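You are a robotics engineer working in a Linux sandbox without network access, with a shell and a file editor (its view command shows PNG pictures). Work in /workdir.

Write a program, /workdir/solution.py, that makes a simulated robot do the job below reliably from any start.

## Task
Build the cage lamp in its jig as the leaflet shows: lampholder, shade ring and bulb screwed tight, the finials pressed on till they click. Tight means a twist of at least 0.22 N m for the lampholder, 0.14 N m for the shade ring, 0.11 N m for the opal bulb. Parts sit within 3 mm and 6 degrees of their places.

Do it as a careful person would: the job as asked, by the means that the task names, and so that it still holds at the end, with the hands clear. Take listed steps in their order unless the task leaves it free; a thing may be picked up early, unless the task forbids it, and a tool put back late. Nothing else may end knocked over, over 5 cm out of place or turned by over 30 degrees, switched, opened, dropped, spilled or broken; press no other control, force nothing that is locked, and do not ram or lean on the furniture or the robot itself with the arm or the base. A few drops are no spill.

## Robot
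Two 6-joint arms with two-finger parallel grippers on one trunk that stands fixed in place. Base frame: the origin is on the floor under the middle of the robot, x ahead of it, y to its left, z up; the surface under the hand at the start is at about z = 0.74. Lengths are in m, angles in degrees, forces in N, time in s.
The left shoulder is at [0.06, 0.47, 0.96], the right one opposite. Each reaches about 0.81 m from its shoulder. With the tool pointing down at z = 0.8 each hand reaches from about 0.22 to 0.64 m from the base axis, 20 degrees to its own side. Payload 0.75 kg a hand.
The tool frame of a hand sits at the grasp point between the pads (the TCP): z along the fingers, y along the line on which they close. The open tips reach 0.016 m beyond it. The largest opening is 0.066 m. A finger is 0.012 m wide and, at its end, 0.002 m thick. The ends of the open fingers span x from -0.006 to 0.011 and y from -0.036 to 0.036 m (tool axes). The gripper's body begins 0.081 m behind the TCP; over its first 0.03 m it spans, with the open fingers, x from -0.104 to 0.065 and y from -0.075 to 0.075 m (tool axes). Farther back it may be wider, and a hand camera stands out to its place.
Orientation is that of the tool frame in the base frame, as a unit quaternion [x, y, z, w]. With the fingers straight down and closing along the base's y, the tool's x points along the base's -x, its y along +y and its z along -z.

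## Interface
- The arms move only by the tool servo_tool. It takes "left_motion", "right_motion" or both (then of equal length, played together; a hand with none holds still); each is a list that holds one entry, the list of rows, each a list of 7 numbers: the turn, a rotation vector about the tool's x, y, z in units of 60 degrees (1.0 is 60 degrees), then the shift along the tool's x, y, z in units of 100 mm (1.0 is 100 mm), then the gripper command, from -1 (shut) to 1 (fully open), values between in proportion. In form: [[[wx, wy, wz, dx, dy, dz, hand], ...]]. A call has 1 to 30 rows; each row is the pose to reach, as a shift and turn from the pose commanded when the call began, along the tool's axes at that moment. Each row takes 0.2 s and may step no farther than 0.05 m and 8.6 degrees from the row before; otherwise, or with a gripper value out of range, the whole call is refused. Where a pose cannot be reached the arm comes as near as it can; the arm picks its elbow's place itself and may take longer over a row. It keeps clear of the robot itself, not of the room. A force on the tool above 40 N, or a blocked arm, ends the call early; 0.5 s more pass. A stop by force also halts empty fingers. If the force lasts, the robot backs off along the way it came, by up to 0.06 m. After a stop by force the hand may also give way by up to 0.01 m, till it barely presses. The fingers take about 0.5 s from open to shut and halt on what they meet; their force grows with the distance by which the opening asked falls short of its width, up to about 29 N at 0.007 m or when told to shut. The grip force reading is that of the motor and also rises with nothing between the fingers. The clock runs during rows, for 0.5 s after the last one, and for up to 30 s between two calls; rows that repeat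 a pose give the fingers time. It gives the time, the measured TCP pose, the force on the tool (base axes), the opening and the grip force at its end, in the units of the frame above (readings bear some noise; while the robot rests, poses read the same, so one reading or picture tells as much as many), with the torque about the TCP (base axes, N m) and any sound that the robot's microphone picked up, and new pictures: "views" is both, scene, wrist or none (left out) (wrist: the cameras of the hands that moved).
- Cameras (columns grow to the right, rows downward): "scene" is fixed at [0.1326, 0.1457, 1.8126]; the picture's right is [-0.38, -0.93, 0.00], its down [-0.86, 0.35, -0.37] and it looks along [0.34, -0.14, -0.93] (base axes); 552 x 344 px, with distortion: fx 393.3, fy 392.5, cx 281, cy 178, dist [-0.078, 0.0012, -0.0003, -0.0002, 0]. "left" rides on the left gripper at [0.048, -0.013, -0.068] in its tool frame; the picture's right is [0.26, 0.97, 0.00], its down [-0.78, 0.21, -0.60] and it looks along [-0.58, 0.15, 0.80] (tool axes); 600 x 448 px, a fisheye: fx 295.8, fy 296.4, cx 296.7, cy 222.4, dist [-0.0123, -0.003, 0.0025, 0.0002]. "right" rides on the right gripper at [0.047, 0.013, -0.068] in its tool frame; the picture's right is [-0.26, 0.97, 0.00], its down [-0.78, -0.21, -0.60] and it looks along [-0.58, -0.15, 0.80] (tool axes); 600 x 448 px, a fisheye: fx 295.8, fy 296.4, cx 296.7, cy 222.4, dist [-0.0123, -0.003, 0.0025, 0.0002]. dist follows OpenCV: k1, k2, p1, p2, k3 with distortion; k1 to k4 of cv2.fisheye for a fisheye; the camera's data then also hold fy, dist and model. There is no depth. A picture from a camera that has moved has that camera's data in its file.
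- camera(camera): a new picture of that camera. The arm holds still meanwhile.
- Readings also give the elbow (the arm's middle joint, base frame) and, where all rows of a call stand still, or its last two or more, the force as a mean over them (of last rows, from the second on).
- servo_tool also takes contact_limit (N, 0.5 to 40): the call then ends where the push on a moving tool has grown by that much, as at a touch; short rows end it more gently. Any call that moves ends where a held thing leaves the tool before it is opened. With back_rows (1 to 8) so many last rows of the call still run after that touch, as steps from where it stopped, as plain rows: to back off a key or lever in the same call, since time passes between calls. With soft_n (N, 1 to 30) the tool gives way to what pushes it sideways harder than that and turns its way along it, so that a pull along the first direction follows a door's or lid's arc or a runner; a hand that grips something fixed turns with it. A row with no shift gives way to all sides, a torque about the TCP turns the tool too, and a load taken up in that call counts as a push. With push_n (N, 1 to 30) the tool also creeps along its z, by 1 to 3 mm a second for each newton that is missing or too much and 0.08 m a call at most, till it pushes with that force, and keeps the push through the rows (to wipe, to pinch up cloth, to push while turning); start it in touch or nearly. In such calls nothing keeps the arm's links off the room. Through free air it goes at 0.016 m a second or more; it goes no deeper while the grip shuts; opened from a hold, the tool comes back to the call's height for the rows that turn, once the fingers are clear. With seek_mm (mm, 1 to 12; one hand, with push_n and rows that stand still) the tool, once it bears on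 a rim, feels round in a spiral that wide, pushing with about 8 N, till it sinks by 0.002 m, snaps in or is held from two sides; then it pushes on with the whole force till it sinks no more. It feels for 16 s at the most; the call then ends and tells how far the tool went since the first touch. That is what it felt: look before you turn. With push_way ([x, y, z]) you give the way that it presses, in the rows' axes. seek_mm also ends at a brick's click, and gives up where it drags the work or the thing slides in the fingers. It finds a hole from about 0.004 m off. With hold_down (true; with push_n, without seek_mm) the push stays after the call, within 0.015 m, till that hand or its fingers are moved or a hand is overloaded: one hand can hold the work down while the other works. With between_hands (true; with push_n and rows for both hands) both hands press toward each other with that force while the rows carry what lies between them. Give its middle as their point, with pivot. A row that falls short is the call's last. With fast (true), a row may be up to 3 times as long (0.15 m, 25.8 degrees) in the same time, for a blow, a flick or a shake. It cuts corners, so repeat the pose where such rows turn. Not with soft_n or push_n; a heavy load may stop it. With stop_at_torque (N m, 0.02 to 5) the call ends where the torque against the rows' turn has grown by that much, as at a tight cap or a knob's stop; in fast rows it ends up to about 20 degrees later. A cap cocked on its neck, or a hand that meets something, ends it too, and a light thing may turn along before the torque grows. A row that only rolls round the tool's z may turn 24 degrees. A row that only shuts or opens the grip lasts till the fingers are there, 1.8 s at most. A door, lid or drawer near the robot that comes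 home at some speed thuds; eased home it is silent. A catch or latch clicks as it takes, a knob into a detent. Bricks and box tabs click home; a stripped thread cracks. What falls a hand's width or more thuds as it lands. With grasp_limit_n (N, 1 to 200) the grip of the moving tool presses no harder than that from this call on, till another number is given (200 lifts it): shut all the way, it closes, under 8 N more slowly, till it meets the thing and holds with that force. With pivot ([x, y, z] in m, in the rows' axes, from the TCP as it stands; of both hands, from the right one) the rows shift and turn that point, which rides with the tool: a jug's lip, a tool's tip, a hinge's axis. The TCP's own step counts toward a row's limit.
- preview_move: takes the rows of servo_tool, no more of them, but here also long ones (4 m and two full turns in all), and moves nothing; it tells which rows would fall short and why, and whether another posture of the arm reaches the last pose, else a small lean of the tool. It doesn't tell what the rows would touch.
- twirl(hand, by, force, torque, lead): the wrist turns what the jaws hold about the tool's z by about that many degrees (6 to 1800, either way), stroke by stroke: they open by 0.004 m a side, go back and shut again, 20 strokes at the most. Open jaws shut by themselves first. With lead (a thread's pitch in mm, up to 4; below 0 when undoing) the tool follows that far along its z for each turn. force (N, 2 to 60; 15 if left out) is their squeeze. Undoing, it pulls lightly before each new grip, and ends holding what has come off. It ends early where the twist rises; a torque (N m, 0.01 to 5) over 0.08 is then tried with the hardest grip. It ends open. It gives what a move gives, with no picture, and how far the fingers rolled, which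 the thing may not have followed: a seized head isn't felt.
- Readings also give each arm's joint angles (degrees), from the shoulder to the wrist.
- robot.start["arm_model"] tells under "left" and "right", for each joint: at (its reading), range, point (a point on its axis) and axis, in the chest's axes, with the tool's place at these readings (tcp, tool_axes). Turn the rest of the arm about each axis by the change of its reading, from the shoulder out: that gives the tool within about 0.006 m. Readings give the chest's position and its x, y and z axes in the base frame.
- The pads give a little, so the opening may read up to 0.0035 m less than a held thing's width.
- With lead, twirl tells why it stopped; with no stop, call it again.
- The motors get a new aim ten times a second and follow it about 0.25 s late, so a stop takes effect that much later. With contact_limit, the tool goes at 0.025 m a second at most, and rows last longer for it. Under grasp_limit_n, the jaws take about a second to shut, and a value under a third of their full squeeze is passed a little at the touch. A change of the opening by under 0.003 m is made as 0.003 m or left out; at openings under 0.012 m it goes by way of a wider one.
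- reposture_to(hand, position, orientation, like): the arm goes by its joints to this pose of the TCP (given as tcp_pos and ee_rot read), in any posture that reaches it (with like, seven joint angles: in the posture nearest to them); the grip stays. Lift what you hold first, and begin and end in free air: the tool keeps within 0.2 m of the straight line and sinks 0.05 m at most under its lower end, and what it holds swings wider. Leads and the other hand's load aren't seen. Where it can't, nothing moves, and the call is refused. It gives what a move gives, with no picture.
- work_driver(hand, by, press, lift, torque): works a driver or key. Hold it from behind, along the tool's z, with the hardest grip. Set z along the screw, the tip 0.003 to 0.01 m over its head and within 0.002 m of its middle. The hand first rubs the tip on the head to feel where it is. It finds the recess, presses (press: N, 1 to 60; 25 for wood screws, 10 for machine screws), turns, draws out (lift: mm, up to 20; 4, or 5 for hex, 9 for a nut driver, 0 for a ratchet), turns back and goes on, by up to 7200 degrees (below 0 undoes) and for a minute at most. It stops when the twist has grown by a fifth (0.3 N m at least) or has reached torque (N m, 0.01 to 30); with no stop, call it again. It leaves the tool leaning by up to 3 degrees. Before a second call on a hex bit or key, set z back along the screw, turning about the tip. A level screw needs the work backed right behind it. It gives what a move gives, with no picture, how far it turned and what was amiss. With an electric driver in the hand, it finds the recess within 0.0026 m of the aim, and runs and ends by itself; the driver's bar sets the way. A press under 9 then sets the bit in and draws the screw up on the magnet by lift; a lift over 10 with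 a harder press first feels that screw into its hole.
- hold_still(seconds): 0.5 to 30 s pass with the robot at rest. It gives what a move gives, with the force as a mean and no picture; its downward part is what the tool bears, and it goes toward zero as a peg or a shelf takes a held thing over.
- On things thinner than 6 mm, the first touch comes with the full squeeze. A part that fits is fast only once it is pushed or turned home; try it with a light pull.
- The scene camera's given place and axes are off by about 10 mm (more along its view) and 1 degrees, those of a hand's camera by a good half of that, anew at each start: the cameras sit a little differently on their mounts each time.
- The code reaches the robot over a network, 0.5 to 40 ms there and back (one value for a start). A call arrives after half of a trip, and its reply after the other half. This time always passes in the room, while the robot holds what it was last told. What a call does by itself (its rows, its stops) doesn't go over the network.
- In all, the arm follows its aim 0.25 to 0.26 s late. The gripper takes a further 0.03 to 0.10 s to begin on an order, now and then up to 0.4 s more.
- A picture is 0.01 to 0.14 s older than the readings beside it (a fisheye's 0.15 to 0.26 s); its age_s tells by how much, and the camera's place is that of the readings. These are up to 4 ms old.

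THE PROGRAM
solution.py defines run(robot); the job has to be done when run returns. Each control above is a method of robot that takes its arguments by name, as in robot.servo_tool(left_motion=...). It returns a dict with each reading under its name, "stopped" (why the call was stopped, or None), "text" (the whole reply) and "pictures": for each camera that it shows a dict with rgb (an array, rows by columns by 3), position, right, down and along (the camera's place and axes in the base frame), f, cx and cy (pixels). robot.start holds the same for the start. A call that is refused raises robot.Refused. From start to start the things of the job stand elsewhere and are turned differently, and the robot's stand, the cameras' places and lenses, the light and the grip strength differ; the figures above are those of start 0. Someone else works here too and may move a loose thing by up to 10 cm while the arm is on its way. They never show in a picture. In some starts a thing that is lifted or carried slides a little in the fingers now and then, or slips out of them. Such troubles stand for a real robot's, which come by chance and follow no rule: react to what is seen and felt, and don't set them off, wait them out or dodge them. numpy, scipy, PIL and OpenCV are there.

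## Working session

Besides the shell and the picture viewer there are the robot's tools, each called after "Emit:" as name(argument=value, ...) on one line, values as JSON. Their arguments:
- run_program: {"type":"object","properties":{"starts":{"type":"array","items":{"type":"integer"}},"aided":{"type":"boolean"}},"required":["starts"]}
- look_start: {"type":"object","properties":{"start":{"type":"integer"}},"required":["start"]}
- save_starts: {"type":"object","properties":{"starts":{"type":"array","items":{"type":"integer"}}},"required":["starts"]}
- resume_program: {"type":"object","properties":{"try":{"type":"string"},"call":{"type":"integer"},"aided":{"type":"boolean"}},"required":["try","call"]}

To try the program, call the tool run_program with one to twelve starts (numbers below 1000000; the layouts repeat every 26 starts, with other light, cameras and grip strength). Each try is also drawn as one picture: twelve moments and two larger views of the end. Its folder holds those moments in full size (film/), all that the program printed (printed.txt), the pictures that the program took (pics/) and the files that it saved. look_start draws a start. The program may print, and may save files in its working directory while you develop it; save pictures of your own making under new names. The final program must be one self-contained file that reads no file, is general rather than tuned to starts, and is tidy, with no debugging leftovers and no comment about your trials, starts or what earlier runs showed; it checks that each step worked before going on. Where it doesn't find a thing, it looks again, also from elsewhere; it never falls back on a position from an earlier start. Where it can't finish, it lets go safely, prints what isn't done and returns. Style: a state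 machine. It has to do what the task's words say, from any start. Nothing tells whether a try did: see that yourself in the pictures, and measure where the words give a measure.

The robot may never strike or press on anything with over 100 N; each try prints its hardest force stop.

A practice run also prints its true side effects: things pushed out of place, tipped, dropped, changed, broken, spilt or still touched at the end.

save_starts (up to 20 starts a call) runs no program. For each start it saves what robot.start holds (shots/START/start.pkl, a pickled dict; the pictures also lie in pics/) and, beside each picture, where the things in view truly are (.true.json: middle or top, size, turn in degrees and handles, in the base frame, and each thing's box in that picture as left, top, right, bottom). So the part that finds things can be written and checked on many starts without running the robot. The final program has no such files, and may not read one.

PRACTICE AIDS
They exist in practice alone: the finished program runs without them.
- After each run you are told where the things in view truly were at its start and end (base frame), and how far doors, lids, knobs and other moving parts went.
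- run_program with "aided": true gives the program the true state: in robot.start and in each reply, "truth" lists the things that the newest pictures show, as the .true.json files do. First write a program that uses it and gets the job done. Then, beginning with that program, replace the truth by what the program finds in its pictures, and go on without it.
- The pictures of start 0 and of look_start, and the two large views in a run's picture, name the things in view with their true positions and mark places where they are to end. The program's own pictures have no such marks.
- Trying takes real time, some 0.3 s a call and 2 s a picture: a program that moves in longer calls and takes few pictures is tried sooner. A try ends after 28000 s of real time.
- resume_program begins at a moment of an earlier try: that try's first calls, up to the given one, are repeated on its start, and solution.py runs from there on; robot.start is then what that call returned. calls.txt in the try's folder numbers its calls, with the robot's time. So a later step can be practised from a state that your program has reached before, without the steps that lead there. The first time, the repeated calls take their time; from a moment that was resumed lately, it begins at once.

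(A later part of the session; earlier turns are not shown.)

```bash
cd /workdir && cat src/a_head.py src/b_views.py
```

```text
"""Builds the cage lamp in its jig, as a state machine for the two-armed robot."""
from functools import cache, cached_property
from itertools import islice

import cv2
import numpy as np
from scipy.sparse.csgraph import dijkstra
from scipy.spatial import cKDTree
from scipy.spatial.transform import Rotation

TABLE = 0.74
UP = np.array([0.0, 0.0, 1.0])
SIDES = {"left": -1.0, "right": 1.0}
rad = np.radians
norm = np.linalg.norm


class Setback(Exception):
    """A step did not come out as it should."""


# ---------------------------------------------------------------- geometry

def unit(v):
    return v / np.maximum(norm(v, axis=-1, keepdims=True), 1e-12)


def wrap(angle, period=2 * np.pi):
    return (angle + period / 2) % period - period / 2


def rot(axis, angle):
    """Rotation matrices about the x (0), y (1) or z (2) axis, for one angle or many."""
    angle = np.asarray(angle, float)
    i, j = (axis + 1) % 3, (axis + 2) % 3
    m = np.zeros(angle.shape + (3, 3))
    m[..., axis, axis] = 1
    m[..., i, i] = m[..., j, j] = np.cos(angle)
    m[..., j, i] = np.sin(angle)
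    m[..., i, j] = -m[..., j, i]
    return m


def turn(rotvec):
    return Rotation.from_rotvec(rotvec).as_matrix()


def rotvec(matrix):
    return Rotation.from_matrix(matrix).as_rotvec()


def pose(place=(0, 0, 0), axes=np.eye(3)):
    """The matrices of one pose or many."""
    t = np.zeros(np.broadcast_shapes(np.shape(place)[:-1], axes.shape[:-2]) + (4, 4))
    t[..., :3, :3], t[..., :3, 3], t[..., 3, 3] = axes, place, 1
    return t


def inverse(t):
    return pose(-t[:3, :3].T @ t[:3, 3], t[:3, :3].T)


def apply(t, points):
    return np.asarray(points, float) @ t[:3, :3].T + t[:3, 3]


def shifted(t, by):
    return pose(t[..., :3, 3] + by, t[..., :3, :3])


def raised(t, height):
    return shifted(t, UP * height)


def backed(t, by):
    return shifted(t, -by * t[..., :3, 2])


def turned(t, vector, about):
    """The pose t after a turn by a rotation vector about a point."""
    r = turn(vector)
    return pose(about + r @ (t[:3, 3] - about), r @ t[:3, :3])


def between(a, b, share):
    return pose(a[:3, 3] + share * (b[:3, 3] - a[:3, 3]),
                turn(share * rotvec(b[:3, :3] @ a[:3, :3].T)) @ a[:3, :3])


def apart(a, b):
    """Distance and angle between two poses."""
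    return norm(a[:3, 3] - b[:3, 3]), norm(rotvec(a[:3, :3] @ b[:3, :3].T))


def heading(v):
    return np.arctan2(v[1], v[0])


def polar(radius, angle, z=0.0):
    radius, angle, z = np.broadcast_arrays(radius, angle, z)
    return np.stack([radius * np.cos(angle), radius * np.sin(angle), z], -1)


def tool_axes(yaw, lean=0.0, roll=0.0):
    """Fingers down and leaning toward yaw, the way that the hand's camera faces."""
    return rot(2, yaw) @ rot(1, -lean) @ np.diag([-1.0, 1.0, -1.0]) @ rot(2, roll)


# -------------------------------------------------------------- kinematics

UPPER_ARM = np.array([0.05955, 0.0, 0.3])
FOREARM = 0.3
HAND = 0.2


def shoulder(side):
    return np.array([0.06, -0.47 * SIDES[side], 0.96])


def chain(side, q):
    """Elbow, wrist, TCP and tool axes for joint angles q (one set or many)."""
    s, q = SIDES[side], np.asarray(q)
    r = rot(2, s * q[..., 0]) @ rot(1, q[..., 1])
    elbow = shoulder(side) + r @ UPPER_ARM
    r = r @ rot(1, q[..., 2])
    wrist = elbow + FOREARM * r[..., 2]
    r = r @ rot(2, s * q[..., 3]) @ rot(1, q[..., 4]) @ rot(2, s * q[..., 5])
    return elbow, wrist, wrist + HAND * r[..., 2], r


def forward(side, q):
    return pose(*chain(side, q)[2:])


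def backward(side, t):
    """Joint angles for tool poses t, elbow up and wrist bent down; NaN beyond reach."""
    s = SIDES[side]
    w = t[..., :3, 3] - HAND * t[..., :3, 2] - shoulder(side)
    upper, crank = norm(UPPER_ARM), np.arctan2(UPPER_ARM[0], UPPER_ARM[2])
    cos = ((w * w).sum(-1) - upper ** 2 - FOREARM ** 2) / (2 * upper * FOREARM)
    bend = np.arccos(np.where(np.abs(cos) <= 1, cos, np.nan))
    swing = np.arctan2(w[..., 1], w[..., 0])
    rise = (np.arctan2(np.hypot(w[..., 0], w[..., 1]), w[..., 2])
            - np.arctan2(FOREARM * np.sin(bend), upper + FOREARM * cos))
    m = np.swapaxes(rot(2, swing) @ rot(1, rise + bend), -1, -2) @ t[..., :3, :3]
    return np.stack([s * swing, rise - crank, bend + crank,
                     s * np.arctan2(m[..., 1, 2], m[..., 0, 2]),
                     np.arccos(np.clip(m[..., 2, 2], -1, 1)),
                     s * np.arctan2(m[..., 2, 1], -m[..., 2, 0])], -1)


# ------------------------------------------------------------- calibration

class Linkage:
    """One arm as it truly is. Its errors: joint offsets, tilt and shift of its foot, and
    turn and shift of its camera."""

    SPREAD = np.r_[rad([1, 1, 1, 3, 3, 3, 0.5, 0.5]), [0.003] * 3, rad([0.7] * 3), [0.008] * 3]

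    def __init__(self, side):
        self.side = side
        self.errors = np.zeros(len(self.SPREAD))
        self.mount = None

    def foot(self, errors=None):
        e = self.errors if errors is None else errors
        return shifted(turned(np.eye(4), np.r_[e[6:8], 0], shoulder(self.side)), e[8:11])

    def tool(self, q, errors=None):
        """The true pose of the tool at the joint readings q."""
        e = self.errors if errors is None else errors
        return self.foot(e) @ forward(self.side, q + e[:6])

    def joints(self, t):
        """The joint readings at which the tool truly has the poses t."""
        return backward(self.side, inverse(self.foot()) @ t) - self.errors[:6]

    def lens(self, errors=None):
        e = self.errors if errors is None else errors
        return pose(self.mount[:3, 3] + e[14:], turn(e[11:14]) @ self.mount[:3, :3])

    def camera(self, q, errors=None):
        return self.tool(q, errors) @ self.lens(errors)


def told_pose(reply, side):
    return pose(reply[side + "_tcp_pos"], Rotation.from_quat(reply[side + "_ee_rot"]).as_matrix())


def told_camera(picture):
    axes = np.array([picture["right"], picture["down"], picture["along"]]).T
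    return pose(picture["position"], Rotation.from_matrix(axes).as_matrix())


class View:
    """A picture of a hand's fisheye camera, with the place that it was taken from and the
    parts of the robot that stand in it."""

    def __init__(self, arm, picture):
        self.linkage, self.picture, self.width = arm.linkage, picture, arm.width
        self.other = arm.other.spheres(loaded=False)
        self.rgb = np.asarray(picture["rgb"], np.float32)
        self.focal = np.array([picture["f"], picture["fy"]])
        self.middle = np.array([picture["cx"], picture["cy"]])
        self.nudge = np.zeros(6)
        self.locate()

    def locate(self):
        link = self.linkage
        self.q = backward(link.side, told_camera(self.picture) @ inverse(link.mount))
        t = link.camera(self.q)
        self.camera = pose(t[:3, 3] + self.nudge[:3], turn(self.nudge[3:]) @ t[:3, :3])
        self.eye = self.camera[:3, 3]
        self.tool = self.camera @ inverse(link.lens())
        self.robot = np.vstack([placed(self.tool, fingers(self.width)), self.other])

    def project(self, points):
        c = (points - self.eye) @ self.camera[:3, :3]
        r = np.hypot(c[..., 0], c[..., 1]) + 1e-12
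        angle = np.arctan2(r, c[..., 2])
        bent = angle * np.polyval(np.r_[self.picture["dist"][3::-1], 1], np.minimum(angle, 1.3) ** 2)
        return c[..., :2] * (bent / r)[..., None] * self.focal + self.middle

    def inside(self, pixels, border=3):
        size = np.array(self.rgb.shape[1::-1])
        return (((pixels > border) & (pixels < size - 1 - border)).all(-1)
                & (norm((pixels - self.middle) / self.focal, axis=-1) < 1.03))

    @cached_property
    def free(self):
        """An image that is 1 where the robot is not in the way."""
        free = np.ones(self.rgb.shape[:2], np.uint8)
        rays, radii = self.robot[:, :3] - self.eye, self.robot[:, 3]
        far = norm(rays, axis=1)
        ahead = (rays @ self.camera[:3, 2] > 0.2 * far) & (far > radii)
        for pixel, size in zip(self.project(self.robot[ahead, :3]), np.arcsin(radii[ahead] / far[ahead])):
            cv2.circle(free, np.int32(pixel), int(1.1 * size * self.focal[0] + 6), 0, -1)
        return free

    def shows(self, pixels):
        return self.inside(pixels) & (sample(self.free, pixels) > 0)

    @cached_property
    def tint(self):
        """The picture as lightness, redness and yellowness against the table's colour."""
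        pixels = self.project(np.stack(np.meshgrid(np.arange(0.28, 0.72, 0.01), np.arange(-0.55, 0.4, 0.01), TABLE), -1))
        shown, logs = self.shows(pixels), np.log(self.rgb + 10)
        table = sample(logs, pixels[shown]) if shown.any() else logs[self.free > 0]
        return (logs - np.median(table, 0)) @ np.float32([[1 / 3, 1, 0.5], [1 / 3, -1, 0.5], [1 / 3, 0, -1]])


def sample(image, pixels):
    """The image's values at any array of pixel places."""
    flat = np.asarray(pixels, np.float32).reshape(-1, 2)
    count = len(flat)
    flat = np.vstack([flat, np.zeros((-count % 512, 2), np.float32)]).reshape(-1, 512, 2)
    values = cv2.remap(image, flat, None, cv2.INTER_LINEAR, borderMode=cv2.BORDER_REPLICATE)
    return values.reshape((-1,) + image.shape[2:])[:count].reshape(pixels.shape[:-1] + image.shape[2:])


def blur(image, sigma):
    return cv2.GaussianBlur(image, (0, 0), sigma)


class Grain:
    """The wood grain of the table top as one view shows it from straight above."""

    CORNER, EXTENT, HALF = np.array([0.14, -0.7]), np.array([0.62, 1.3]), 11

    def __init__(self, view, cell, raised_things):
        self.view, self.cell = view, cell
        cells = np.indices((self.EXTENT / cell).astype(int)).transpose(1, 2, 0)
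        points = self.place(cells)
        pixels = view.project(points)
        red = blur(view.rgb[..., 0], 1.2)
        bright = cv2.erode(np.float32(red > 0.6 * np.percentile(red, 75)), np.ones((7, 7)))
        smear = ((points - view.eye) ** 2).sum(-1) / (view.eye[2] - TABLE) / view.focal[0]
        good = np.float32((sample(bright, pixels) > 0.99) & view.inside(pixels) & (smear < 2.2 * cell))
        for corners in raised_things:
            below = corners[corners[:, 2] < view.eye[2] - 0.01] - view.eye
            shadow = view.eye[:2] + below[:, :2] * (TABLE - view.eye[2]) / below[:, 2:]
            outline = cv2.convexHull(np.int32((shadow - self.CORNER) / cell)[:, ::-1].copy())
            cv2.fillConvexPoly(good, outline, 0)
        light = sample(np.log(view.rgb[..., 1:].mean(-1) + 10), pixels) * good
        fine, broad = (blur(light, s) / (blur(good, s) + 1e-6) for s in (1, 4))
        self.image = np.tanh((fine - broad) / 0.04) * good
        self.whole = cv2.erode(good, np.ones((2 * self.HALF + 1,) * 2), borderValue=0) > 0
        self.richness = cv2.cornerMinEigenVal(self.image, 2 * self.HALF - 3)

    def place(self, cells):
        flat = self.CORNER + self.cell * cells
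        return np.concatenate([flat, np.full(flat.shape[:-1] + (1,), TABLE)], -1)

    def shared(self, other):
        return np.argwhere((self.whole & other.whole)[::self.HALF, ::self.HALF]) * self.HALF

    def matches(self, other, reach, most=70):
        """Rays of both cameras to the same bits of grain, and how sharply each bit is set."""
        h, far = self.HALF, self.HALF + reach
        spots = self.shared(other)
        spots = spots[((spots >= far) & (spots < np.array(self.image.shape) - far)).all(1)]
        found = []
        for i, j in spots[np.argsort(-self.richness[tuple(spots.T)])[:most]]:
            score = cv2.matchTemplate(other.image[i - far:i + far + 1, j - far:j + far + 1],
                                      self.image[i - h:i + h + 1, j - h:j + h + 1], cv2.TM_CCOEFF_NORMED)
            _, top, _, (x, y) = cv2.minMaxLoc(score)
            if top < 0.72 or min(x, y) == 0 or max(x, y) == 2 * reach:
                continue
            n = score[y - 1:y + 2, x - 1:x + 2]
            skew = (n[0, 2] + n[2, 0] - n[2, 2] - n[0, 0]) / 4
            bend = np.array([[2 * top - n[0, 1] - n[2, 1], skew], [skew, 2 * top - n[1, 0] - n[1, 2]]])
            sharp, ways = np.linalg.eigh(bend)
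            if sharp[0] < 0.002:
                continue
            part = np.linalg.solve(bend, [n[2, 1] - n[0, 1], n[1, 2] - n[1, 0]]) / 2
            if np.abs(part).max() < 1.2:
                weight = ways * np.sqrt(np.maximum(sharp - 0.01, 1e-4) / (1.02 - top)) @ ways.T
                found.append(np.r_[i, j, i + y - reach + part[0], j + x - reach + part[1], weight.ravel()])
        found = np.reshape(found, (-1, 8))
        return (apply(inverse(self.view.camera), self.place(found[:, :2])),
                apply(inverse(other.view.camera), self.place(found[:, 2:4])),
                found[:, 4:].reshape(-1, 2, 2) / self.cell)


def table_hits(cameras, rays):
    """Where the rays meet the table, and how that changes with each camera's pose."""
    eye, way = cameras[:, :3, 3], np.einsum("nij,nj->ni", cameras[:, :3, :3], rays)
    way = way * (TABLE - eye[:, 2:]) / way[:, 2:]
    slide = np.concatenate([np.tile(np.eye(2), (len(way), 1, 1)), -way[:, :2, None] / way[:, 2:, None]], 2)
    return (eye + way)[:, :2], np.concatenate([slide, np.cross(way[:, None], slide)], 2)


def camera_slopes(view):
    """How a view's camera pose changes with its arm's errors."""
    link, step = view.linkage, 1e-5
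    now = link.camera(view.q)
    then = [link.camera(view.q, link.errors + step * e) for e in np.eye(len(link.errors))]
    return np.array([np.r_[t[:3, 3] - now[:3, 3], rotvec(t[:3, :3] @ now[:3, :3].T)] for t in then]).T / step


def calibrate(views, cell, reach, raised_things=()):
    """Sets both arms' errors so that all views agree on the table's grain.
    Returns the number of agreeing bits of grain for each view."""
    grains = [Grain(v, cell, raised_things) for v in views]
    pairs = {(i, j): a.matches(b, reach) for j, b in enumerate(grains) for i, a in enumerate(grains[:j])}
    first, second = (np.concatenate([np.full(len(m[0]), k[n]) for k, m in pairs.items()]) for n in (0, 1))
    rays_a, rays_b, weight = (np.concatenate([m[n] for m in pairs.values()]) for n in range(3))
    links = sorted({v.linkage for v in views}, key=lambda link: link.side)
    size, count = len(Linkage.SPREAD), len(views)
    spread = np.concatenate([Linkage.SPREAD for _ in links] + [[0.0003] * 3 + [0.001] * 3] * count)
    rows = np.arange(len(first))
    for scale in np.maximum(0.3, 0.5 * reach * 0.65 ** np.arange(12)):
        cameras = np.array([v.camera for v in views])
        hit_a, slope_a = table_hits(cameras[first], rays_a)
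        hit_b, slope_b = table_hits(cameras[second], rays_b)
        miss = np.einsum("nij,nj->ni", weight, hit_a - hit_b)
        slopes = np.zeros((len(miss), count, 2, 6))
        for index, slope in ((first, slope_a), (second, -slope_b)):
            slopes[rows, index] = weight @ slope
            slopes[rows, index, :, 2] -= miss / (2 * (cameras[index, 2, 3:] - TABLE))
        trust = 0.3 / scale / (1 + (miss ** 2).sum(1) / scale ** 2)
        slopes = (slopes * trust[:, None, None, None]).transpose(0, 2, 1, 3).reshape(-1, 6 * count)
        share = np.hstack([np.zeros((6 * count, size * len(links))), np.eye(6 * count)])
        for n, view in enumerate(views):
            k = links.index(view.linkage)
            share[6 * n:6 * n + 6, size * k:size * (k + 1)] = camera_slopes(view)
        now = np.concatenate([link.errors for link in links] + [v.nudge for v in views])
        now -= np.linalg.solve(share.T @ (slopes.T @ slopes) @ share + np.diag(spread ** -2),
                               share.T @ (slopes.T @ (miss * trust[:, None]).ravel()) + now / spread ** 2)
        for k, link in enumerate(links):
            link.errors = now[size * k:size * (k + 1)]
        for view, nudge in zip(views, now[size * len(links):].reshape(-1, 6)):
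            view.nudge = nudge
            view.locate()
    agreed = norm(miss, axis=1) < 0.4
    return np.bincount(np.r_[first[agreed], second[agreed]], minlength=count)
```

```bash
cd /workdir && cat src/c_shapes.py src/d_vision.py
```

```text
# ------------------------------------------------------------------ shapes
# Shapes are given in millimetres, as stacks of rings that run counter-clockwise.

BEAD = 0.0025
DARK, PLAIN, BRIGHT = -1, 0, 1
SIXTHS = rad(60) * np.arange(6)


def ring(radius, z, sides=48):
    return polar(radius, np.arange(sides) * 2 * np.pi / sides, z)


def hexagon(flats, z):
    return ring(flats / np.sqrt(3), z, 6)


def oblong(x0, x1, y0, y1, z):
    return np.array([[x1, y0, z], [x1, y1, z], [x0, y1, z], [x0, y0, z]], float)


def lathe(*profile):
    return np.array([ring(radius, z) for radius, z in profile])


def box(x0, x1, y0, y1, z0, z1):
    return np.array([oblong(x0, x1, y0, y1, z) for z in (z0, z1)])


def bar(path, across, width, depth):
    """A bar along a flat path: its width lies across the path's plane, its depth in it."""
    path, across = np.array(path, float), np.array(across, float)
    ways = unit(np.diff(path, axis=0))
    ways = np.vstack([ways[:1], unit(ways[1:] + ways[:-1]) / norm(ways[1:] + ways[:-1], axis=1)[:, None] * 2,
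                      ways[-1:]])
    section = oblong(-depth / 2, depth / 2, -width / 2, width / 2, 0)
    return path[:, None] + section[:, :1] * np.cross(across, ways)[:, None] + section[:, 1:2] * across


def six_round(rings):
    return [rings @ rot(2, angle).T for angle in SIXTHS]


class Shape:
    """The edges and the skin of a thing. Solids and marks (outlines on a level face) come
    with their tone against what is around them."""

    def __init__(self, solids, marks=(), spacing=2.0):
        self.spacing, self.rows, skin = spacing, [], []
        for rings, tone in solids:
            ends = [np.broadcast_to(r.mean(0), r.shape)[None] for r in (rings[0], rings[-1])]
            a = np.concatenate([ends[0], rings, ends[1]])
            b = np.roll(a, -1, 1)
            faces = unit(np.cross(b[1:] - a[:-1], a[1:] - b[:-1]))
            self.add(a[1:-1], b[1:-1], faces[:-1], faces[1:], tone)
            self.add(a[1:-2], a[2:-1], np.roll(faces, 1, 1)[1:-1], faces[1:-1], tone)
            for i, k in np.ndindex(faces.shape[:2]):
                corners = np.array([[a[i, k], b[i, k]], [a[i + 1, k], b[i + 1, k]]])
                u, v = (self.shares(norm(np.diff(corners, axis=n), axis=-1).max(), 2 * spacing) for n in (0, 1))
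                skin.append(np.einsum("ia,jb,abc->ijc", np.c_[1 - u, u], np.c_[1 - v, v], corners).reshape(-1, 3)
                            - 2 * faces[i, k])
        for outline, tone in marks:
            after = np.roll(outline, -1, 0)
            facing = np.broadcast_to(unit(np.cross(outline, after).sum(0)), outline.shape)
            self.add(outline, after, facing, facing, tone, np.cross(after - outline, facing))
        rows = np.concatenate(self.rows)
        self.points, self.ways, self.outward = rows[:, :3] / 1000, rows[:, 3:6], rows[:, 6:9]
        self.faces, self.tones = rows[:, 9:15].reshape(-1, 2, 3), rows[:, 15]
        self.marked = rows[:, 16] > 0
        self.sharp = (self.faces[:, 0] * self.faces[:, 1]).sum(1) < 0.8
        skin = np.concatenate(skin)
        self.beads = skin[np.unique(np.round(skin / (1.6 * spacing)), axis=0, return_index=True)[1]] / 1000
        self.bead = BEAD * max(1, spacing / 2.5)
        coarse = self.beads[np.unique(np.round(self.beads / 0.009), axis=0, return_index=True)[1]]
        self.coarse = np.c_[coarse, np.full(len(coarse), 0.004)]
        self.middle = (self.points.min(0) + self.points.max(0)) / 2
        self.radius = norm(self.points - self.middle, axis=1).max()

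    @staticmethod
    def shares(length, spacing):
        count = max(1, round(length / spacing))
        return (np.arange(count) + 0.5) / count

    def add(self, starts, ends, one, other, tone, outward=None):
        marked = outward is not None
        columns = (starts, ends, one, other, outward if marked else one + other)
        for a, b, m, n, out in zip(*(np.reshape(c, (-1, 3)) for c in columns)):
            shares = self.shares(norm(b - a), self.spacing)[:, None]
            rest = np.r_[unit(b - a), unit(out), m, n, tone, marked]
            self.rows.append(np.hstack([a + shares * (b - a), np.tile(rest, (len(shares), 1))]))


def balls(x0, x1, y0, y1, z0, z1, radius):
    """Spheres that fill a box, as rows of centre and radius in metres."""
    lines = [np.linspace(a + 0.7 * radius, b - 0.7 * radius, int(np.ceil((b - a) / (1.4 * radius))))
             if b - a > 2 * radius else [(a + b) / 2] for a, b in ((x0, x1), (y0, y1), (z0, z1))]
    centres = np.stack(np.meshgrid(*lines), -1).reshape(-1, 3)
    return np.c_[centres, np.full(len(centres), radius)] / 1000


def finger_balls():
    rows, z = [], 15.0
    while z > -75:
        x0, x1, y0, y1 = (np.interp(-z, [-16, 0, 40, 55], column) for column in
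                          ([-2, -7, -26, -33], [8, 13, 24, 27], [0, 0, 2, 3], [2.5, 8, 27, 29]))
        radius = max((y1 - y0) / 2, 1.5)
        rows.append(balls(x0, x1, y0, y1, z, z, radius))
        z -= 1.3 * radius
    return np.vstack(rows)


FINGER = finger_balls()
PALM = np.vstack([balls(-38, 20, -80, 80, -103, -75, 15), balls(-35, 25, -28, 28, -140, -100, 30),
                  balls(-104, -45, -38, 38, -152, -97, 25), balls(28, 70, -30, 30, -108, -62, 17),
                  balls(-35, 35, -35, 35, -245, -130, 42)])
PEDESTALS = np.array([np.r_[shoulder(side) - drop * UP, radius] for side in SIDES
                      for drop, radius in ((0.1, 0.075), (0.19, 0.1))])


def fingers(opening):
    finger = FINGER + [0, opening / 2, 0, 0]
    return np.vstack([finger, finger * [1, -1, 1, 1]])


def hand_balls(opening):
    return np.vstack([fingers(opening), PALM])


def placed(t, spheres):
    return np.c_[apply(t, spheres[:, :3]), spheres[:, 3]]


RIB_PATH = np.array([(x, 0, z) for x, z in ((-3.5, 4), (-3.5, 25.8), (28, 47.4), (53.2, 119), (28, 155.7), (28, 166.7))])
DOME = [(27.3 * np.cos(a), 76.3 + 27.3 * np.sin(a)) for a in rad(np.arange(0, 81, 16))]
SLANT = pose((0, 0, 4), rot(1, rad(30)))

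SHAPES = {
    "jig": lambda: Shape(
        [(box(-54.8, 54.8, -54.8, 54.8, 0, 11.8), PLAIN), (lathe((21, 11.8), (21, 33)), PLAIN)],
        [(hexagon(22.6, 33), DARK)] + [(ring(4, 12, 12) + [x, y, 0], PLAIN) for x in (-42, 42) for y in (-42, 42)]),
    "racks": lambda: Shape(
        [(box(75, 135, -415, -165, 0, 24), PLAIN), (box(-5, 45, 140, 440, 0, 24), PLAIN),
         (box(-160, 30, -321, -309, 0, 12), PLAIN), (box(-160, 30, -391, -379, 0, 12), PLAIN)], spacing=2.5),
    "leaflet": lambda: Shape([(apply(SLANT, box(0, 4, -210, 210, 0, 301)), BRIGHT)], spacing=6),
    "cord grip": lambda: Shape(
        [(np.array([hexagon(21.6, 0.1), hexagon(21.6, 30)]), DARK), (np.array([hexagon(13.7, 30), hexagon(13.7, 85)]), DARK),
         (lathe((4.3, 85), (4.3, 97.9)), DARK)], spacing=1.5),
    "collar": lambda: Shape([(lathe((19, 0.1), (26.8, 5), (26.8, 16)), DARK)], [(ring(8.3, 16, 24), DARK)]),
    "hub": lambda: Shape(
        [(lathe((52, 0), (52, 26)), DARK), (lathe((15, 26), (15, 40)), PLAIN)],
        [(hexagon(14.3, 40), DARK)] + [(slot @ rot(2, rad(30)).T, DARK) for slot in six_round(oblong(35, 45, -2.6, 2.6, 26))]),
    "lampholder": lambda: Shape([(lathe((19, 0.3), (19, 55.4)), BRIGHT)],
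                                [(ring(13.4, 55.4, 32), DARK), (ring(5.3, 0.3, 24)[::-1], DARK)]),
    "sleeve": lambda: Shape([(lathe((22, 0.3), (22, 49.2)), DARK)], [(ring(19.7, 49.2), DARK)]),
    "shade ring": lambda: Shape([(lathe((26.9, 0.3), (26.9, 11.4)), DARK)], [(ring(19.4, 11.4), PLAIN)]),
    "bulb": lambda: Shape([(lathe((12.7, 0), (12.7, 25)), PLAIN), (lathe((14.3, 25), (17.2, 40), (25.6, 66), *DOME), BRIGHT)]),
    "rib": lambda: Shape(
        [(bar(RIB_PATH, (0, 1, 0), 4.3, 4.75), DARK), (box(-7.8, 7.8, -5.5, 5.5, 0, 4), DARK),
         (box(-4.5, 4.5, -2, 2, -20, 0), DARK), (box(20.5, 35.5, -2, 2, 166.7, 170.8), DARK),
         (lathe((1.8, 170.8), (1.8, 181), (0.3, 186))[:, ::4] + [28, 0, 0], PLAIN)], spacing=1.5),
    "hoop": lambda: Shape(
        [(part, DARK) for part in six_round(bar(polar(76.3, np.linspace(0.11, rad(60) - 0.11, 8), 2.5), UP, 4.4, 9.3))
         + six_round(box(66, 86.8, -8.2, 8.2, 0.3, 4.7))],
        [(eye, DARK) for eye in six_round(oblong(71.2, 81.6, -2.7, 2.7, 4.7))]),
    "finial": lambda: Shape([(lathe((7.3, 0), (7.3, 10), (6.4, 10.3), (6.4, 14), (3, 16))[:, ::2], DARK)], spacing=1.2),
}
# --------------------------------------------------------------- measuring

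def hidden(eye, points, spheres, depth=0.005):
    """Which points lie behind any of the spheres (rows of centre and radius)."""
    rays, ways = points - eye, spheres[:, :3] - eye
    far, near = norm(rays, axis=1), norm(ways, axis=1)
    rays, ways = rays / far[:, None], ways / near[:, None]
    size = np.arcsin(np.minimum(spheres[:, 3] / near, 1))
    middle = unit(rays.mean(0))
    reach = np.arccos(np.clip(rays @ middle, -1, 1)).max()
    keep = (np.arccos(np.clip(ways @ middle, -1, 1)) < reach + size) & (near < far.max()) & (size < 1.5)
    return ((rays @ ways[keep].T > np.cos(size[keep])) & (near[keep] < far[:, None] - depth)).any(1)


def visible_edges(thing, place, eye, spheres, most):
    """The edge points of a thing that show from an eye, and which of them are outlines."""
    s = thing.shape
    sight = unit(apply(inverse(place), eye) - s.points)
    facing = (s.faces * sight[:, None]).sum(-1) > 0.02
    outline = (facing[:, 0] != facing[:, 1]) | (s.marked & facing[:, 0])
    keep = (outline | (facing.all(1) & s.sharp)) & (np.abs((s.ways * sight).sum(1)) < 0.93)
    index = np.flatnonzero(keep)
    index = index[np.unique(np.linspace(0, len(index) - 1, most).astype(int))]
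    points = apply(place, s.points[index])
    own = np.c_[apply(place, s.beads), np.full(len(s.beads), 0.75 * BEAD)]
    index = index[~(hidden(eye, points, own, 0.007) | hidden(eye, points, spheres))]
    return index, outline[index]


class Trace:
    """A thing's edges as one view should show them, and the steps in the picture across each."""

    PEAKS, ROUGHNESS = 5, 0.0002

    def __init__(self, view, thing, place, spheres, reach, most=300):
        s = thing.shape
        index, outline = visible_edges(thing, place, view.eye, np.vstack([spheres, view.robot]), most)
        seen = view.inside(view.project(apply(place, s.points[index])), 6)
        index, self.outline = index[seen], outline[seen]
        self.points = apply(place, s.points[index])
        self.pixels = view.project(self.points)
        slopes = (view.project(self.points[:, None] + 1e-5 * np.eye(3)) - self.pixels[:, None]) / 1e-5
        along, out = (np.einsum("ni,nij->nj", v[index] @ place[:3, :3].T, slopes) for v in (s.ways, s.outward))
        along = unit(along)
        self.across = along[:, ::-1] * [1, -1]
        self.across *= np.where((self.across * out).sum(1) < 0, -1, 1)[:, None]
        self.slide = np.einsum("nij,nj->ni", slopes, self.across)
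        self.scale = norm(self.slide, axis=1)
        self.slopes = np.hstack([self.slide, np.cross(self.points - apply(place, s.middle), self.slide)])
        self.steps, self.strengths = self.find_steps(view, along, reach, s.tones[index] * self.outline)
        self.strengths *= np.where(self.outline, 1, 0.5)[:, None]

    def find_steps(self, view, along, reach, tones):
        if not len(along):
            return np.zeros((2, 0, self.PEAKS))
        offsets = np.arange(-reach - 2, reach + 3)
        line = self.pixels[:, None] + offsets[:, None] * self.across[:, None]
        colours = sum(sample(view.rgb, line + k * along[:, None]) for k in (-1.2, 0, 1.2)) / 3
        change = (colours[:, 2:] - colours[:, :-2]) / 2
        size = norm(change, axis=-1)
        contrast = norm(change / (colours[:, 1:-1] + 30), axis=-1)
        strength = contrast ** 2 / (contrast ** 2 + 0.06 ** 2)
        strength *= np.where((change @ [0, 1, 2]) * tones[:, None] > 0, 0.35, 1)
        before, here, after = size[:, :-2], size[:, 1:-1], size[:, 2:]
        strength = strength[:, 1:-1] * (here > before) * (here >= after)
        steps = offsets[2:-2] + (after - before) / np.maximum(4 * here - 2 * before - 2 * after, 1e-6)
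        best = np.argsort(-strength, axis=1)[:, :self.PEAKS]
        return np.take_along_axis(np.clip(steps, -reach, reach), best, 1), np.take_along_axis(strength, best, 1)

    def agreement(self, offsets, width):
        """How well each step in the picture fits its edge, were the edges moved by offsets."""
        widths = np.hypot(width, self.ROUGHNESS * width ** 2 * self.scale)
        return self.strengths * np.exp(-0.5 * ((self.steps - offsets[:, None]) / widths[:, None]) ** 2)


def moved(thing, place, twist):
    return shifted(turned(place, twist[3:], apply(place, thing.shape.middle)), twist[:3])


def freedom(shift=0.0, tilt=0.0, spin=0.0, lift=0.0):
    """The ways that a thing may be off, as columns of twists: metres and degrees."""
    return np.diag([shift, shift, lift, rad(tilt), rad(tilt), rad(spin)])


def telling(thing, ways):
    """The freedom without turns of a round thing about its axis."""
    if thing.round:
        axis = thing.place[:3, 2]
        ways = np.vstack([ways[:3], ways[3:] - np.outer(axis, axis @ ways[3:])])
    return ways[:, norm(ways, axis=0) > 1e-9]


def search(thing, place, ways, views, spheres):
    """The pose within about two freedoms of a guess at which most edges meet steps, and how many do."""
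    scale = max(v.focal[0] / norm(v.eye - apply(place, thing.shape.middle)) for v in views)
    slack = norm(ways[:3], axis=1).max() + thing.shape.radius * norm(ways[3:], axis=1).max() / 2
    reach = int(np.clip(2.5 * slack * scale, 5, 40))
    traces = [Trace(v, thing, place, spheres, reach, 500 // max(2, len(views))) for v in views]
    slopes = np.float32(np.concatenate([t.slopes for t in traces]) @ ways)
    if len(slopes) < 8:
        return place, 0.0
    grid, rows = np.arange(-reach - 4, reach + 4.5, 0.5), np.arange(len(slopes))
    steps, strengths = (np.concatenate([getattr(t, n) for t in traces]) for n in ("steps", "strengths"))
    chance = np.random.default_rng(0)
    tries = chance.normal(size=(2000, ways.shape[1]))
    stride = 1 / np.sqrt((slopes ** 2).mean(0) * ways.shape[1] + 4)
    for width in np.geomspace(max(1.2, reach / 8), 1, 5):
        table = (strengths[..., None] * np.exp(-0.5 * ((steps[..., None] - grid) / width) ** 2)).max(1)
        cells = np.clip(2 * (np.float32(tries) @ slopes.T - grid[0]) + 0.5, 0, len(grid) - 1).astype(int)
        scores = table[rows, cells].mean(1) * (1 - 0.01 * (tries ** 2).sum(1))
        best = tries[np.argsort(-scores)[:40]]
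        tries = np.vstack([best, np.repeat(best, 20, 0) + 1.5 * width * stride * chance.normal(size=(800, len(stride)))])
    return moved(thing, place, ways @ best[0]), scores.max()


class Fit:
    """Sets the poses of some things so that their edges agree with the views.
    Each guess is a thing and its freedom; things without freedom serve as landmarks."""

    def __init__(self, guesses, views, spheres_without, drift=0.0006):
        self.things = [thing for thing, _ in guesses]
        self.ways = [telling(thing, ways) for thing, ways in guesses]
        self.views, self.spheres = views, [spheres_without(thing) for thing in self.things]
        self.places = [search(thing, thing.place, ways, views, spheres)[0] if ways.size else thing.place
                       for thing, ways, spheres in zip(self.things, self.ways, self.spheres)]
        self.drifts = np.zeros((len(views), 3))
        for _ in range(2):
            self.refine(drift)

    def refine(self, drift):
        ends = np.cumsum([0] + [ways.shape[1] for ways in self.ways] + [3] * len(self.views))
        traces, blocks = [], []
        for k, (thing, place, spheres) in enumerate(zip(self.things, self.places, self.spheres)):
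            for n, view in enumerate(self.views, len(self.things)):
                reach = np.clip(0.003 * view.focal[0] / norm(view.eye - apply(place, thing.shape.middle)), 6, 14)
                trace = Trace(view, thing, place, spheres, int(reach))
                slopes = np.zeros((len(trace.points), ends[-1]))
                slopes[:, ends[k]:ends[k + 1]] = trace.slopes @ self.ways[k]
                slopes[:, ends[n]:ends[n + 1]] = trace.slide * drift
                traces.append(trace)
                blocks.append(slopes)
        change = np.zeros(ends[-1])
        for width in (2, 2, 1.5, 1.2, 1, 0.8, 0.8, 0.8):
            normal, pull = np.eye(ends[-1]), np.zeros(ends[-1])
            for trace, slopes in zip(traces, blocks):
                fits = trace.agreement(slopes @ change, width)
                weights = 0.6 * trace.strengths * fits / (fits.sum(1, keepdims=True) + 0.1)
                weights /= 1 + (trace.ROUGHNESS * trace.scale[:, None]) ** 2
                normal += slopes.T @ (slopes * weights.sum(1)[:, None])
                pull += slopes.T @ (weights * trace.steps).sum(1)
            change = np.linalg.solve(normal, pull)
        spread, count = np.linalg.inv(normal), len(self.views)
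        self.support, self.seen, self.doubt = [], [], []
        for k, (thing, ways) in enumerate(zip(self.things, self.ways)):
            part = slice(ends[k], ends[k + 1])
            self.places[k] = moved(thing, self.places[k], ways @ change[part])
            met = np.concatenate([t.agreement(s @ change, 1.2).max(1)[t.outline]
                                  for t, s in list(zip(traces, blocks))[k * count:(k + 1) * count]])
            self.support.append(met.sum() / (len(met) + 3))
            self.seen.append(len(met))
            self.doubt.append(np.sqrt(np.diag(ways @ spread[part, part] @ ways.T)))
        self.drifts = change[ends[len(self.things)]:].reshape(-1, 3) * drift
```

```bash
cd /workdir && cat src/e_arm.py src/f_plan.py src/g_parts.py
```

```text
# -------------------------------------------------------------------- arms

LOWEST, HIGHEST = rad([-150, -95, 30, -165, 12, -168]), rad([150, 66, 165, 165, 115, 168])
LEVERS = np.array([0.6, 0.6, 0.45, 0.15, 0.25, 0.12])
OPEN = 0.066


def jacobian(side, q):
    """How the TCP's shift and turn follow from the joints."""
    place, axes = chain(side, q + 1e-6 * np.vstack([np.zeros(6), np.eye(6)]))[2:]
    return np.hstack([place[1:] - place[0], rotvec(axes[1:] @ axes[0].T)]).T / 1e-6


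def miss(target, t):
    """The twist that takes the pose t to the target."""
    return np.r_[target[:3, 3] - t[:3, 3], rotvec(target[:3, :3] @ t[:3, :3].T)]


class Arm:
    """Moves one arm. Each joint sticks until its aim leads it by the edge of a friction band,
    so aims are set ahead by that edge while it moves and in the band's middle at rest."""

    STIFFNESS = np.array([43.0, 220.0, 227.0, 60.0, 37.0, 10.0])

    def __init__(self, cell, side):
        self.cell, self.side = cell, side
        self.linkage = Linkage(side)
        self.middle = rad([0, -1.05, -0.42, 0, 0, 0])
        self.band = rad([0.16, 0.72, 0.38, 0.22, 0.25, 0.2])
        self.opening, self.load, self.grip = OPEN, None, None
        self.q = self.aim = self.width = self.force = self.torque = None

    @property
    def tool(self):
        return self.linkage.tool(self.q)

    @property
    def other(self):
        return next(arm for arm in self.cell.arms if arm is not self)

    def spheres(self, q=None, opening=None, loaded=True):
        """The arm, its hand and its load as spheres, in one posture or many."""
        q, link = self.q if q is None else q, self.linkage
        hand = hand_balls(max(self.opening, self.width) if opening is None else opening)
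        if self.load and loaded:
            hand = np.vstack([hand, placed(self.grip, self.load.shape.coarse)])
        elbow, wrist, tcp, axes = chain(self.side, q + link.errors[:6])
        shares = np.linspace(0, 1, 8)[:, None]
        centres = np.concatenate([shoulder(self.side) + shares[3:] * (elbow - shoulder(self.side))[..., None, :],
                                  elbow[..., None, :] + shares * (wrist - elbow)[..., None, :],
                                  tcp[..., None, :] + hand[:, :3] @ np.swapaxes(axes, -1, -2)], -2)
        radii = np.r_[np.full(13, 0.045), hand[:, 3]]
        return np.concatenate([apply(link.foot(), centres), np.broadcast_to(radii[:, None], centres.shape[:-1] + (1,))], -1)

    def read(self, reply):
        self.q = backward(self.side, told_pose(reply, self.side))
        self.width = reply[self.side + "_width"]
        self.force, self.torque = (np.array(reply[self.side + key]) for key in ("_ft_force", "_torque"))
        if self.load:
            self.load.place = self.tool @ self.grip

    def take_aim(self):
        """Puts the commanded pose, which no reading tells, at a known place."""
        self.aim = np.clip(self.q, LOWEST, HIGHEST) + self.middle
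        t = forward(self.side, self.aim)
        self.cell.call("reposture_to", hand=self.side, position=t[:3, 3].tolist(),
                       orientation=Rotation.from_matrix(t[:3, :3]).as_quat().tolist(),
                       like=np.insert(np.degrees(self.aim), 2, 0).tolist())

    def play(self, aims, **options):
        """Runs through joint aims, one a row."""
        steps = []
        for before, aim in zip([self.aim] + list(aims), aims):
            far, wide = apart(forward(self.side, before), forward(self.side, aim))
            count = int(max(far / 0.047, wide / rad(8.2))) + 1
            steps += list(np.linspace(before, aim, count + 1)[1:])
        for part in np.array_split(np.array(steps), -(-len(steps) // 30)):
            origin = inverse(forward(self.side, self.aim))
            moves = [origin @ forward(self.side, aim) for aim in part]
            rows = [np.r_[rotvec(t[:3, :3]) / rad(60), t[:3, 3] / 0.1, 2 * self.opening / OPEN - 1].tolist() for t in moves]
            reply = self.cell.call("servo_tool", **{self.side + "_motion": [rows]}, **options)
            self.aim = part[-1]
            if reply["stopped"]:
                self.take_aim()
                raise Setback(f"the {self.side} arm was stopped: {reply['stopped']}")

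    def lead(self, steps):
        return self.middle + self.band * np.clip(steps / rad(0.01), -1, 1)

    def follow(self, path, pace=0.035, **options):
        """Follows a path of joint angles from where the arm is, at up to pace metres a row."""
        path = np.vstack([self.q, path])
        length = np.r_[0, np.cumsum(norm(np.diff(path, axis=0) * [0.55, 0.55, 0.4, 0.25, 0.3, 0.25], axis=1))]
        count = int(1.2 * length[-1] / pace) + 1
        shares = np.linspace(0, 1, count + 1)
        shares -= 0.5 * np.sin(2 * np.pi * shares) / (2 * np.pi)
        points = np.array([np.interp(shares * length[-1], length, column) for column in path.T]).T
        aims = list(points[1:] + self.lead(np.diff(points, axis=0)))
        self.play(aims + aims[-1:] * 2 + [path[-1] + self.middle], **options)

    def joints(self, tools):
        path = self.linkage.joints(np.array(tools))
        if not np.isfinite(path).all():
            raise Setback(f"the {self.side} arm cannot reach a pose")
        return path

    def slide(self, target, pace=0.015):
        """Moves the tool in a straight line."""
        far, wide = apart(self.tool, target)
        shares = np.linspace(0, 1, int(far / 0.01 + wide / 0.1) + 2)[1:]
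        self.follow(self.joints([between(self.tool, target, share) for share in shares]), pace)

    def learn(self, goal):
        """Shifts the bands' middles by a part of what a move through free air fell short."""
        self.middle = self.middle + np.clip(goal - self.q, -self.band, self.band) * [0.05, 0.3, 0.2, 0.05, 0.1, 0.05]

    def settle(self, target, point, across=0.0007, along=0.002, pace=0.015):
        """Moves the tool to a pose through free air, until a point that rides with it is in place."""
        for _ in range(3):
            self.slide(target, pace)
            self.learn(self.joints(target))
            off = apply(self.tool @ inverse(target), point) - point
            if norm(off[:2]) < across and abs(off[2]) < along:
                break

    def move_fingers(self, opening, **options):
        self.opening = opening
        self.play([self.aim], **options)

    def take(self, thing, grip):
        self.load, self.grip = thing, grip
        thing.place = self.tool @ grip

    def let_go(self):
        """Opens the fingers and draws them back."""
        self.load = None
        self.move_fingers(Grips.opening(self.width))
        self.slide(backed(self.tool, STAND_OFF), 0.02)

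    def bear(self, tools, force):
        """Leads the tool through poses, one a row, while it bears down with a force."""
        path = self.joints(tools)
        push = -force * jacobian(self.side, self.q)[2] / self.STIFFNESS
        self.play(list(path + self.lead(np.diff(np.vstack([self.q, path]), axis=0)) + push))

    def rock(self, tool, point, way, stroke, tilt, force):
        """Tips the load about a point so that its edge toward way dips, draws it along way from
        stroke[0] to stroke[1] until that edge meets a wall, and rights it there."""
        def at(slide, share, height=0.0):
            return shifted(turned(tool, share * tilt * np.cross(UP, way), point), slide * way + height * UP)

        self.slide(at(stroke[0], 1, 0.003), 0.01)
        self.bear([at(stroke[0], 1, 0.001), at(stroke[0], 1)] + [at(slide, 1) for slide in np.linspace(*stroke, 7)]
                  + [at(stroke[1], share) for share in (0.7, 0.4, 0.1, -0.2, -0.2)]
                  + [at(stroke[1] * share, 0, -0.001) for share in (0.6, 0.3, 0)], force)
# ---------------------------------------------------------------- planning

STAND_OFF = 0.05


def strain(q):
    """How awkward postures are; infinite where they are out of range."""
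    cost = (np.clip((rad(60) - q[..., 2]) / rad(30), 0, None) ** 2 + np.clip((rad(35) - q[..., 4]) / rad(20), 0, None) ** 2
            + (q[..., 3] / rad(110)) ** 2 + (q[..., 5] / rad(150)) ** 4)
    return np.where(((q > LOWEST) & (q < HIGHEST)).all(-1), cost, np.inf)


class Obstacles:
    """A floor and a set of spheres, to keep other spheres away from."""

    SIGHT = 0.035

    def __init__(self, spheres, floor=TABLE):
        self.floor = floor
        sizes = BEAD * 1.5 ** np.ceil(np.log(np.maximum(spheres[:, 3] / BEAD, 1)) / np.log(1.5) - 0.2)
        self.groups = [(cKDTree(spheres[sizes == size, :3], leafsize=32, balanced_tree=False),
                        spheres[sizes == size, 3].max()) for size in np.unique(sizes)]

    def gaps(self, spheres, headroom=1.0):
        """The room around each sphere; of its height over the floor only one part in headroom counts."""
        centres, radii = spheres[..., :3], spheres[..., 3]
        gaps = np.minimum((centres[..., 2] - self.floor - radii) / headroom, self.SIGHT)
        for tree, size in self.groups:
            reach = radii + size + self.SIGHT
            near = ((centres > tree.mins - reach[..., None]) & (centres < tree.maxes + reach[..., None])).all(-1)
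            for batch in (near & (radii < 0.01), near & (radii >= 0.01)):
                if batch.any():
                    found = tree.query(centres[batch], eps=0.05, distance_upper_bound=reach[batch].max())[0]
                    gaps[batch] = np.minimum(gaps[batch], found - size - radii[batch])
        return gaps

    def crowding(self, spheres):
        """A cost for each set of a hand's spheres: infinite if any of them has too little room."""
        radii = spheres[..., 3]
        room = self.gaps(spheres) - 0.0005 - 0.3 * np.minimum(radii, 0.025)
        cost = 2 * (np.clip(1 - room / np.minimum(0.02, 2 * radii), 0, 1) ** 2 * np.where(radii > 0.005, 1, 0.4)).max(-1)
        return np.where(room.min(-1) > 0, cost, np.inf)


def travel(a, b):
    return norm((a - b) * LEVERS, axis=-1)


def route(arm, goal, obstacles, margin=0.022):
    """A short path of postures to the goal that keeps a margin, less so next to its ends."""
    def gaps(postures):
        return obstacles.gaps(arm.spheres(postures), headroom=3)

    def clear(a, b):
        path = np.linspace(a, b, int(travel(a, b) / 0.012) + 3)[1:-1]
        for part in (path[2::5], np.delete(path, np.s_[2::5], 0)):
            need = np.minimum((spare + 4 * margin * travel(part[:, None], ends)[..., None]).min(1), margin)
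            if (gaps(part) < need).any():
                return False
        return True

    ends = np.array([arm.q, goal])
    spare = gaps(ends) - 0.002
    if clear(*ends):
        return ends[1:]
    chance = np.random.default_rng(1)
    tools = [arm.linkage.tool(q) for q in ends]
    for count in (30, 200):
        stops = [raised(backed(t, back), height) for t in tools
                 for height, back in ((0.04, 0), (0.09, 0), (0.16, 0), (0.24, 0), (0, 0.06), (0.06, 0.06), (0.12, 0.12))]
        stops += [shifted(t, by) for t in tools for by in chance.normal([0, 0, 0.06], 0.05, (count // 3, 3))]
        for share in chance.uniform(-0.1, 1.1, count):
            t = shifted(between(*tools, share), chance.normal([-0.04, 0, 0.1], 0.09))
            stops.append(turned(t, chance.normal(0, 0.3, 3), t[:3, 3]))
        nodes = arm.linkage.joints(np.array(stops))
        mixes = nodes[chance.integers(len(nodes), size=(2, count))]
        nodes = np.vstack([nodes, np.hstack([mixes[0, :, :3], ends[chance.integers(2, size=count), 3:]]), mixes.mean(0)])
        nodes = nodes[np.isfinite(strain(nodes))]
        nodes = np.vstack([ends, nodes[gaps(nodes).min(-1) > margin]])
        lengths, passed = travel(nodes[:, None], nodes) + 0.03, set()
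        for _ in range(4 * count):
            total, before = dijkstra(lengths, indices=1, return_predecessors=True)
            if not np.isfinite(total[0]):
                break
            path = [0]
            while path[-1] != 1:
                path.append(before[path[-1]])
            for i, j in zip(path, path[1:]):
                if (i, j) not in passed and not clear(nodes[i], nodes[j]):
                    lengths[i, j] = lengths[j, i] = 0
                    break
                passed.add((i, j))
            else:
                return nodes[path[1:]]
    return None


def viewpoints(arm, points, obstacles, screens, far=0.15, dip=rad(28), beside=None):
    """Postures from which the arm's camera sees the points past the screens, best first and each
    with its cost. With beside, an eye, they look from another side than that one."""
    chance, count, centre = np.random.default_rng(2), 2500, points.mean(0)
    lens = arm.linkage.lens()
    yaws, dips = chance.uniform(-np.pi, np.pi, count), chance.uniform(rad(8), rad(85), count)
    eyes = centre - far * chance.uniform(1, 1.9, (count, 1)) * polar(np.cos(dips), yaws, -np.sin(dips))
    axes = tool_axes(yaws + chance.normal(0, 0.25, count), np.pi / 2 - dips - chance.uniform(0.1, 0.85, count))
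    tools = np.concatenate([arm.tool[None], pose(eyes - axes @ lens[:3, 3], axes)])
    postures = np.vstack([arm.q, arm.linkage.joints(tools[1:])])
    cameras = tools @ lens
    sight = centre - cameras[:, :3, 3]
    costs = (0.4 * strain(postures) + 1.2 * np.abs(np.log(norm(sight, axis=1) / far)) + 0.8 * travel(postures, arm.q)
             + 1.5 * (np.arcsin(-unit(sight)[:, 2]) - dip) ** 2 + 2 * (1 - (unit(sight) * cameras[:, :3, 2]).sum(1)))
    if beside is not None:
        costs += 1.2 * (unit(sight[:, :2]) @ unit((centre - beside)[:2])) ** 2
    costs[0] -= 0.3
    order = np.argsort(np.nan_to_num(costs, nan=np.inf))[:min(250, np.isfinite(costs).sum())]
    order = order[obstacles.gaps(arm.spheres(postures[order], OPEN), headroom=1.5).min(-1) > 0.02][:30]
    for k in order:
        rays = unit(apply(inverse(cameras[k]), points))
        lost = hidden(cameras[k, :3, 3], points, np.vstack([screens, placed(tools[k], fingers(OPEN))]), 0.008)
        costs[k] += 4 * (lost | (rays[:, 2] < 0.55) | (np.abs(rays[:, 1]) > 0.65)).mean()
    return [(costs[k], postures[k]) for k in sorted(order, key=costs.__getitem__)]


class Grips:
    """The ways to hold a kind of thing, as tool poses in its frame: a row for each style,
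    and in it a copy for each turn that leaves the thing looking the same."""

    PAD = 0.003

    def __init__(self, shape, turns, pinches):
        own = cKDTree(shape.beads)
        styles = []
        for point, axis, width, depth, cost in pinches:
            across = unit(np.array(axis, float))
            down = unit(across * across[2] - UP)
            hand = hand_balls(self.opening(width / 1000))
            for angle in rad(np.arange(-180, 180, 12)):
                along = turn(across * angle) @ down
                axes = np.c_[np.cross(across, along), across, along]
                t = pose(np.array(point) / 1000 - axes @ [self.PAD, 0, depth / 1000], axes)
                way_in = np.vstack([placed(backed(t, back), hand) for back in np.linspace(0, STAND_OFF, 6)])
                if (own.query(way_in[:, :3])[0] > BEAD + 1.15 * way_in[:, 3]).all():
                    styles.append((t, width / 1000, cost))
        poses, self.widths, self.costs = (np.array(column) for column in zip(*styles))
        self.turns = pose(axes=rot(2, 2 * np.pi * np.arange(turns) / turns))
        self.poses = self.turns @ poses[:, None]

    @staticmethod
    def opening(width):
        return min(width + 0.018, OPEN)

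    def costs_at(self, arm, place, lift, obstacles, wanted=True):
        """What it costs the arm to take the thing from a place or to leave it there, with each grip
        of the wanted styles, if the thing has to rise by lift to come free."""
        tools = place @ self.poses
        stages = [tools, backed(tools, STAND_OFF), raised(tools, lift), backed(tools, STAND_OFF / 2)]
        postures = arm.linkage.joints(np.array(stages))
        costs = np.where(np.reshape(wanted, (-1, 1)), strain(postures).max(0), np.inf)
        costs[(np.ptp(postures, axis=0) > 1.5).any(-1)] = np.inf
        for width in np.unique(self.widths):
            crowding = np.zeros(costs.shape)
            for stage in postures:
                chosen = np.isfinite(costs + crowding) & (self.widths == width)[:, None]
                spheres = arm.spheres(stage[chosen], self.opening(width), loaded=False)
                crowding[chosen] = np.maximum(crowding[chosen], obstacles.crowding(spheres))
            costs += crowding
        return costs
# ------------------------------------------------------------------- parts

def round_pinches(width, *levels, yaws=(0,)):
    """Pinches across a round thing; a level is a height, a depth in the fingers and a cost."""
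    return [((0, 0, height), polar(1, rad(yaw)), width, depth, cost) for height, depth, cost in levels for yaw in yaws]


def rib_pinches():
    pinches = []
    for piece, share, cost in ((2, 0.3, 0.3), (2, 0.7, 0.2), (3, 0.5, 0.5), (1, 0.55, 0.6)):
        start, end = RIB_PATH[piece:piece + 2]
        for axis, width in ((np.array([0, 1, 0]), 4), (np.cross(end - start, (0, 1, 0)), 5)):
            pinches += [(start + share * (end - start), sign * axis, width, 5, cost) for sign in (1, -1)]
    return pinches


# For each kind of part: how many turns about its axis leave it looking the same, and where it is pinched.
HOLDS = {
    "cord grip": (6, round_pinches(14, (70, 3, 0), (55, 3, 0.3), yaws=(30,))),
    "collar": (24, round_pinches(54, (9, 10, 0), (11, 11, 0.3))),
    "hub": (6, round_pinches(29, (34, 10, 0), (36, 11, 0.5), yaws=(0, 15, 30, 45))),
    "lampholder": (24, round_pinches(38, (38, 4, 0), (28, 6, 0.2))),
    "sleeve": (24, round_pinches(44, (32, 4, 0))),
    "shade ring": (24, round_pinches(54, (7, 12, 0), (9, 12, 0.5))),
    "bulb": (24, round_pinches(54, (75, 2, 0)) + round_pinches(26, (13, 8, 1))),
    "rib": (1, rib_pinches()),
    "hoop": (6, [(polar(76.3, rad(at), 2.5), polar(sign, rad(at)), 9, 8, abs(at - 30) / 40)
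                 for at in (20, 30, 40) for sign in (1, -1)]),
    "finial": (24, round_pinches(15, (7, 12, 0), (9, 12.5, 0.5))),
}
RIB_HOMES = [pose((0.0235, 0.165 + 0.05 * k, 0.026), rot(1, rad(3.4))) for k in range(6)]
GRIP_HOME, BULB_HOME = pose((0.105, -0.195, 0.004)), pose((0.105, -0.381, 0.004))
RAISED = [box(-60, 60, -60, 60, 0, 33), box(70, 140, -420, -160, 0, 26), box(-10, 50, 135, 445, 0, 26),
          box(-165, 35, -395, -305, 0, 14)]
NOTHING = np.zeros((0, 4))


def resting(name, shift):
    """The freedom of a thing that lies loose."""
    if name in ("hoop", "rib", "cord grip", "bulb"):
        return freedom(shift, 2, 5, 0.001)
    return freedom(shift, spin=7)


def symmetry(name):
    return HOLDS[name][0] if name in HOLDS else 1


@cache
def shape_of(name):
    return SHAPES[name]()


@cache
def grips_of(name):
    return Grips(shape_of(name), *HOLDS[name])


class Thing:
    def __init__(self, name, place=None):
        self.name, self.place = name, place
        self.round = symmetry(name) > 6
        self.sure = 0.5
        self.seat = None

    @property
    def shape(self):
        return shape_of(self.name)

    @property
    def grips(self):
        return grips_of(self.name)

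    @property
    def middle(self):
        return apply(self.place, self.shape.middle)

    def spheres(self, place=None):
        beads = apply(self.place if place is None else place, self.shape.beads)
        return np.c_[beads, np.full(len(beads), self.shape.bead)]
```

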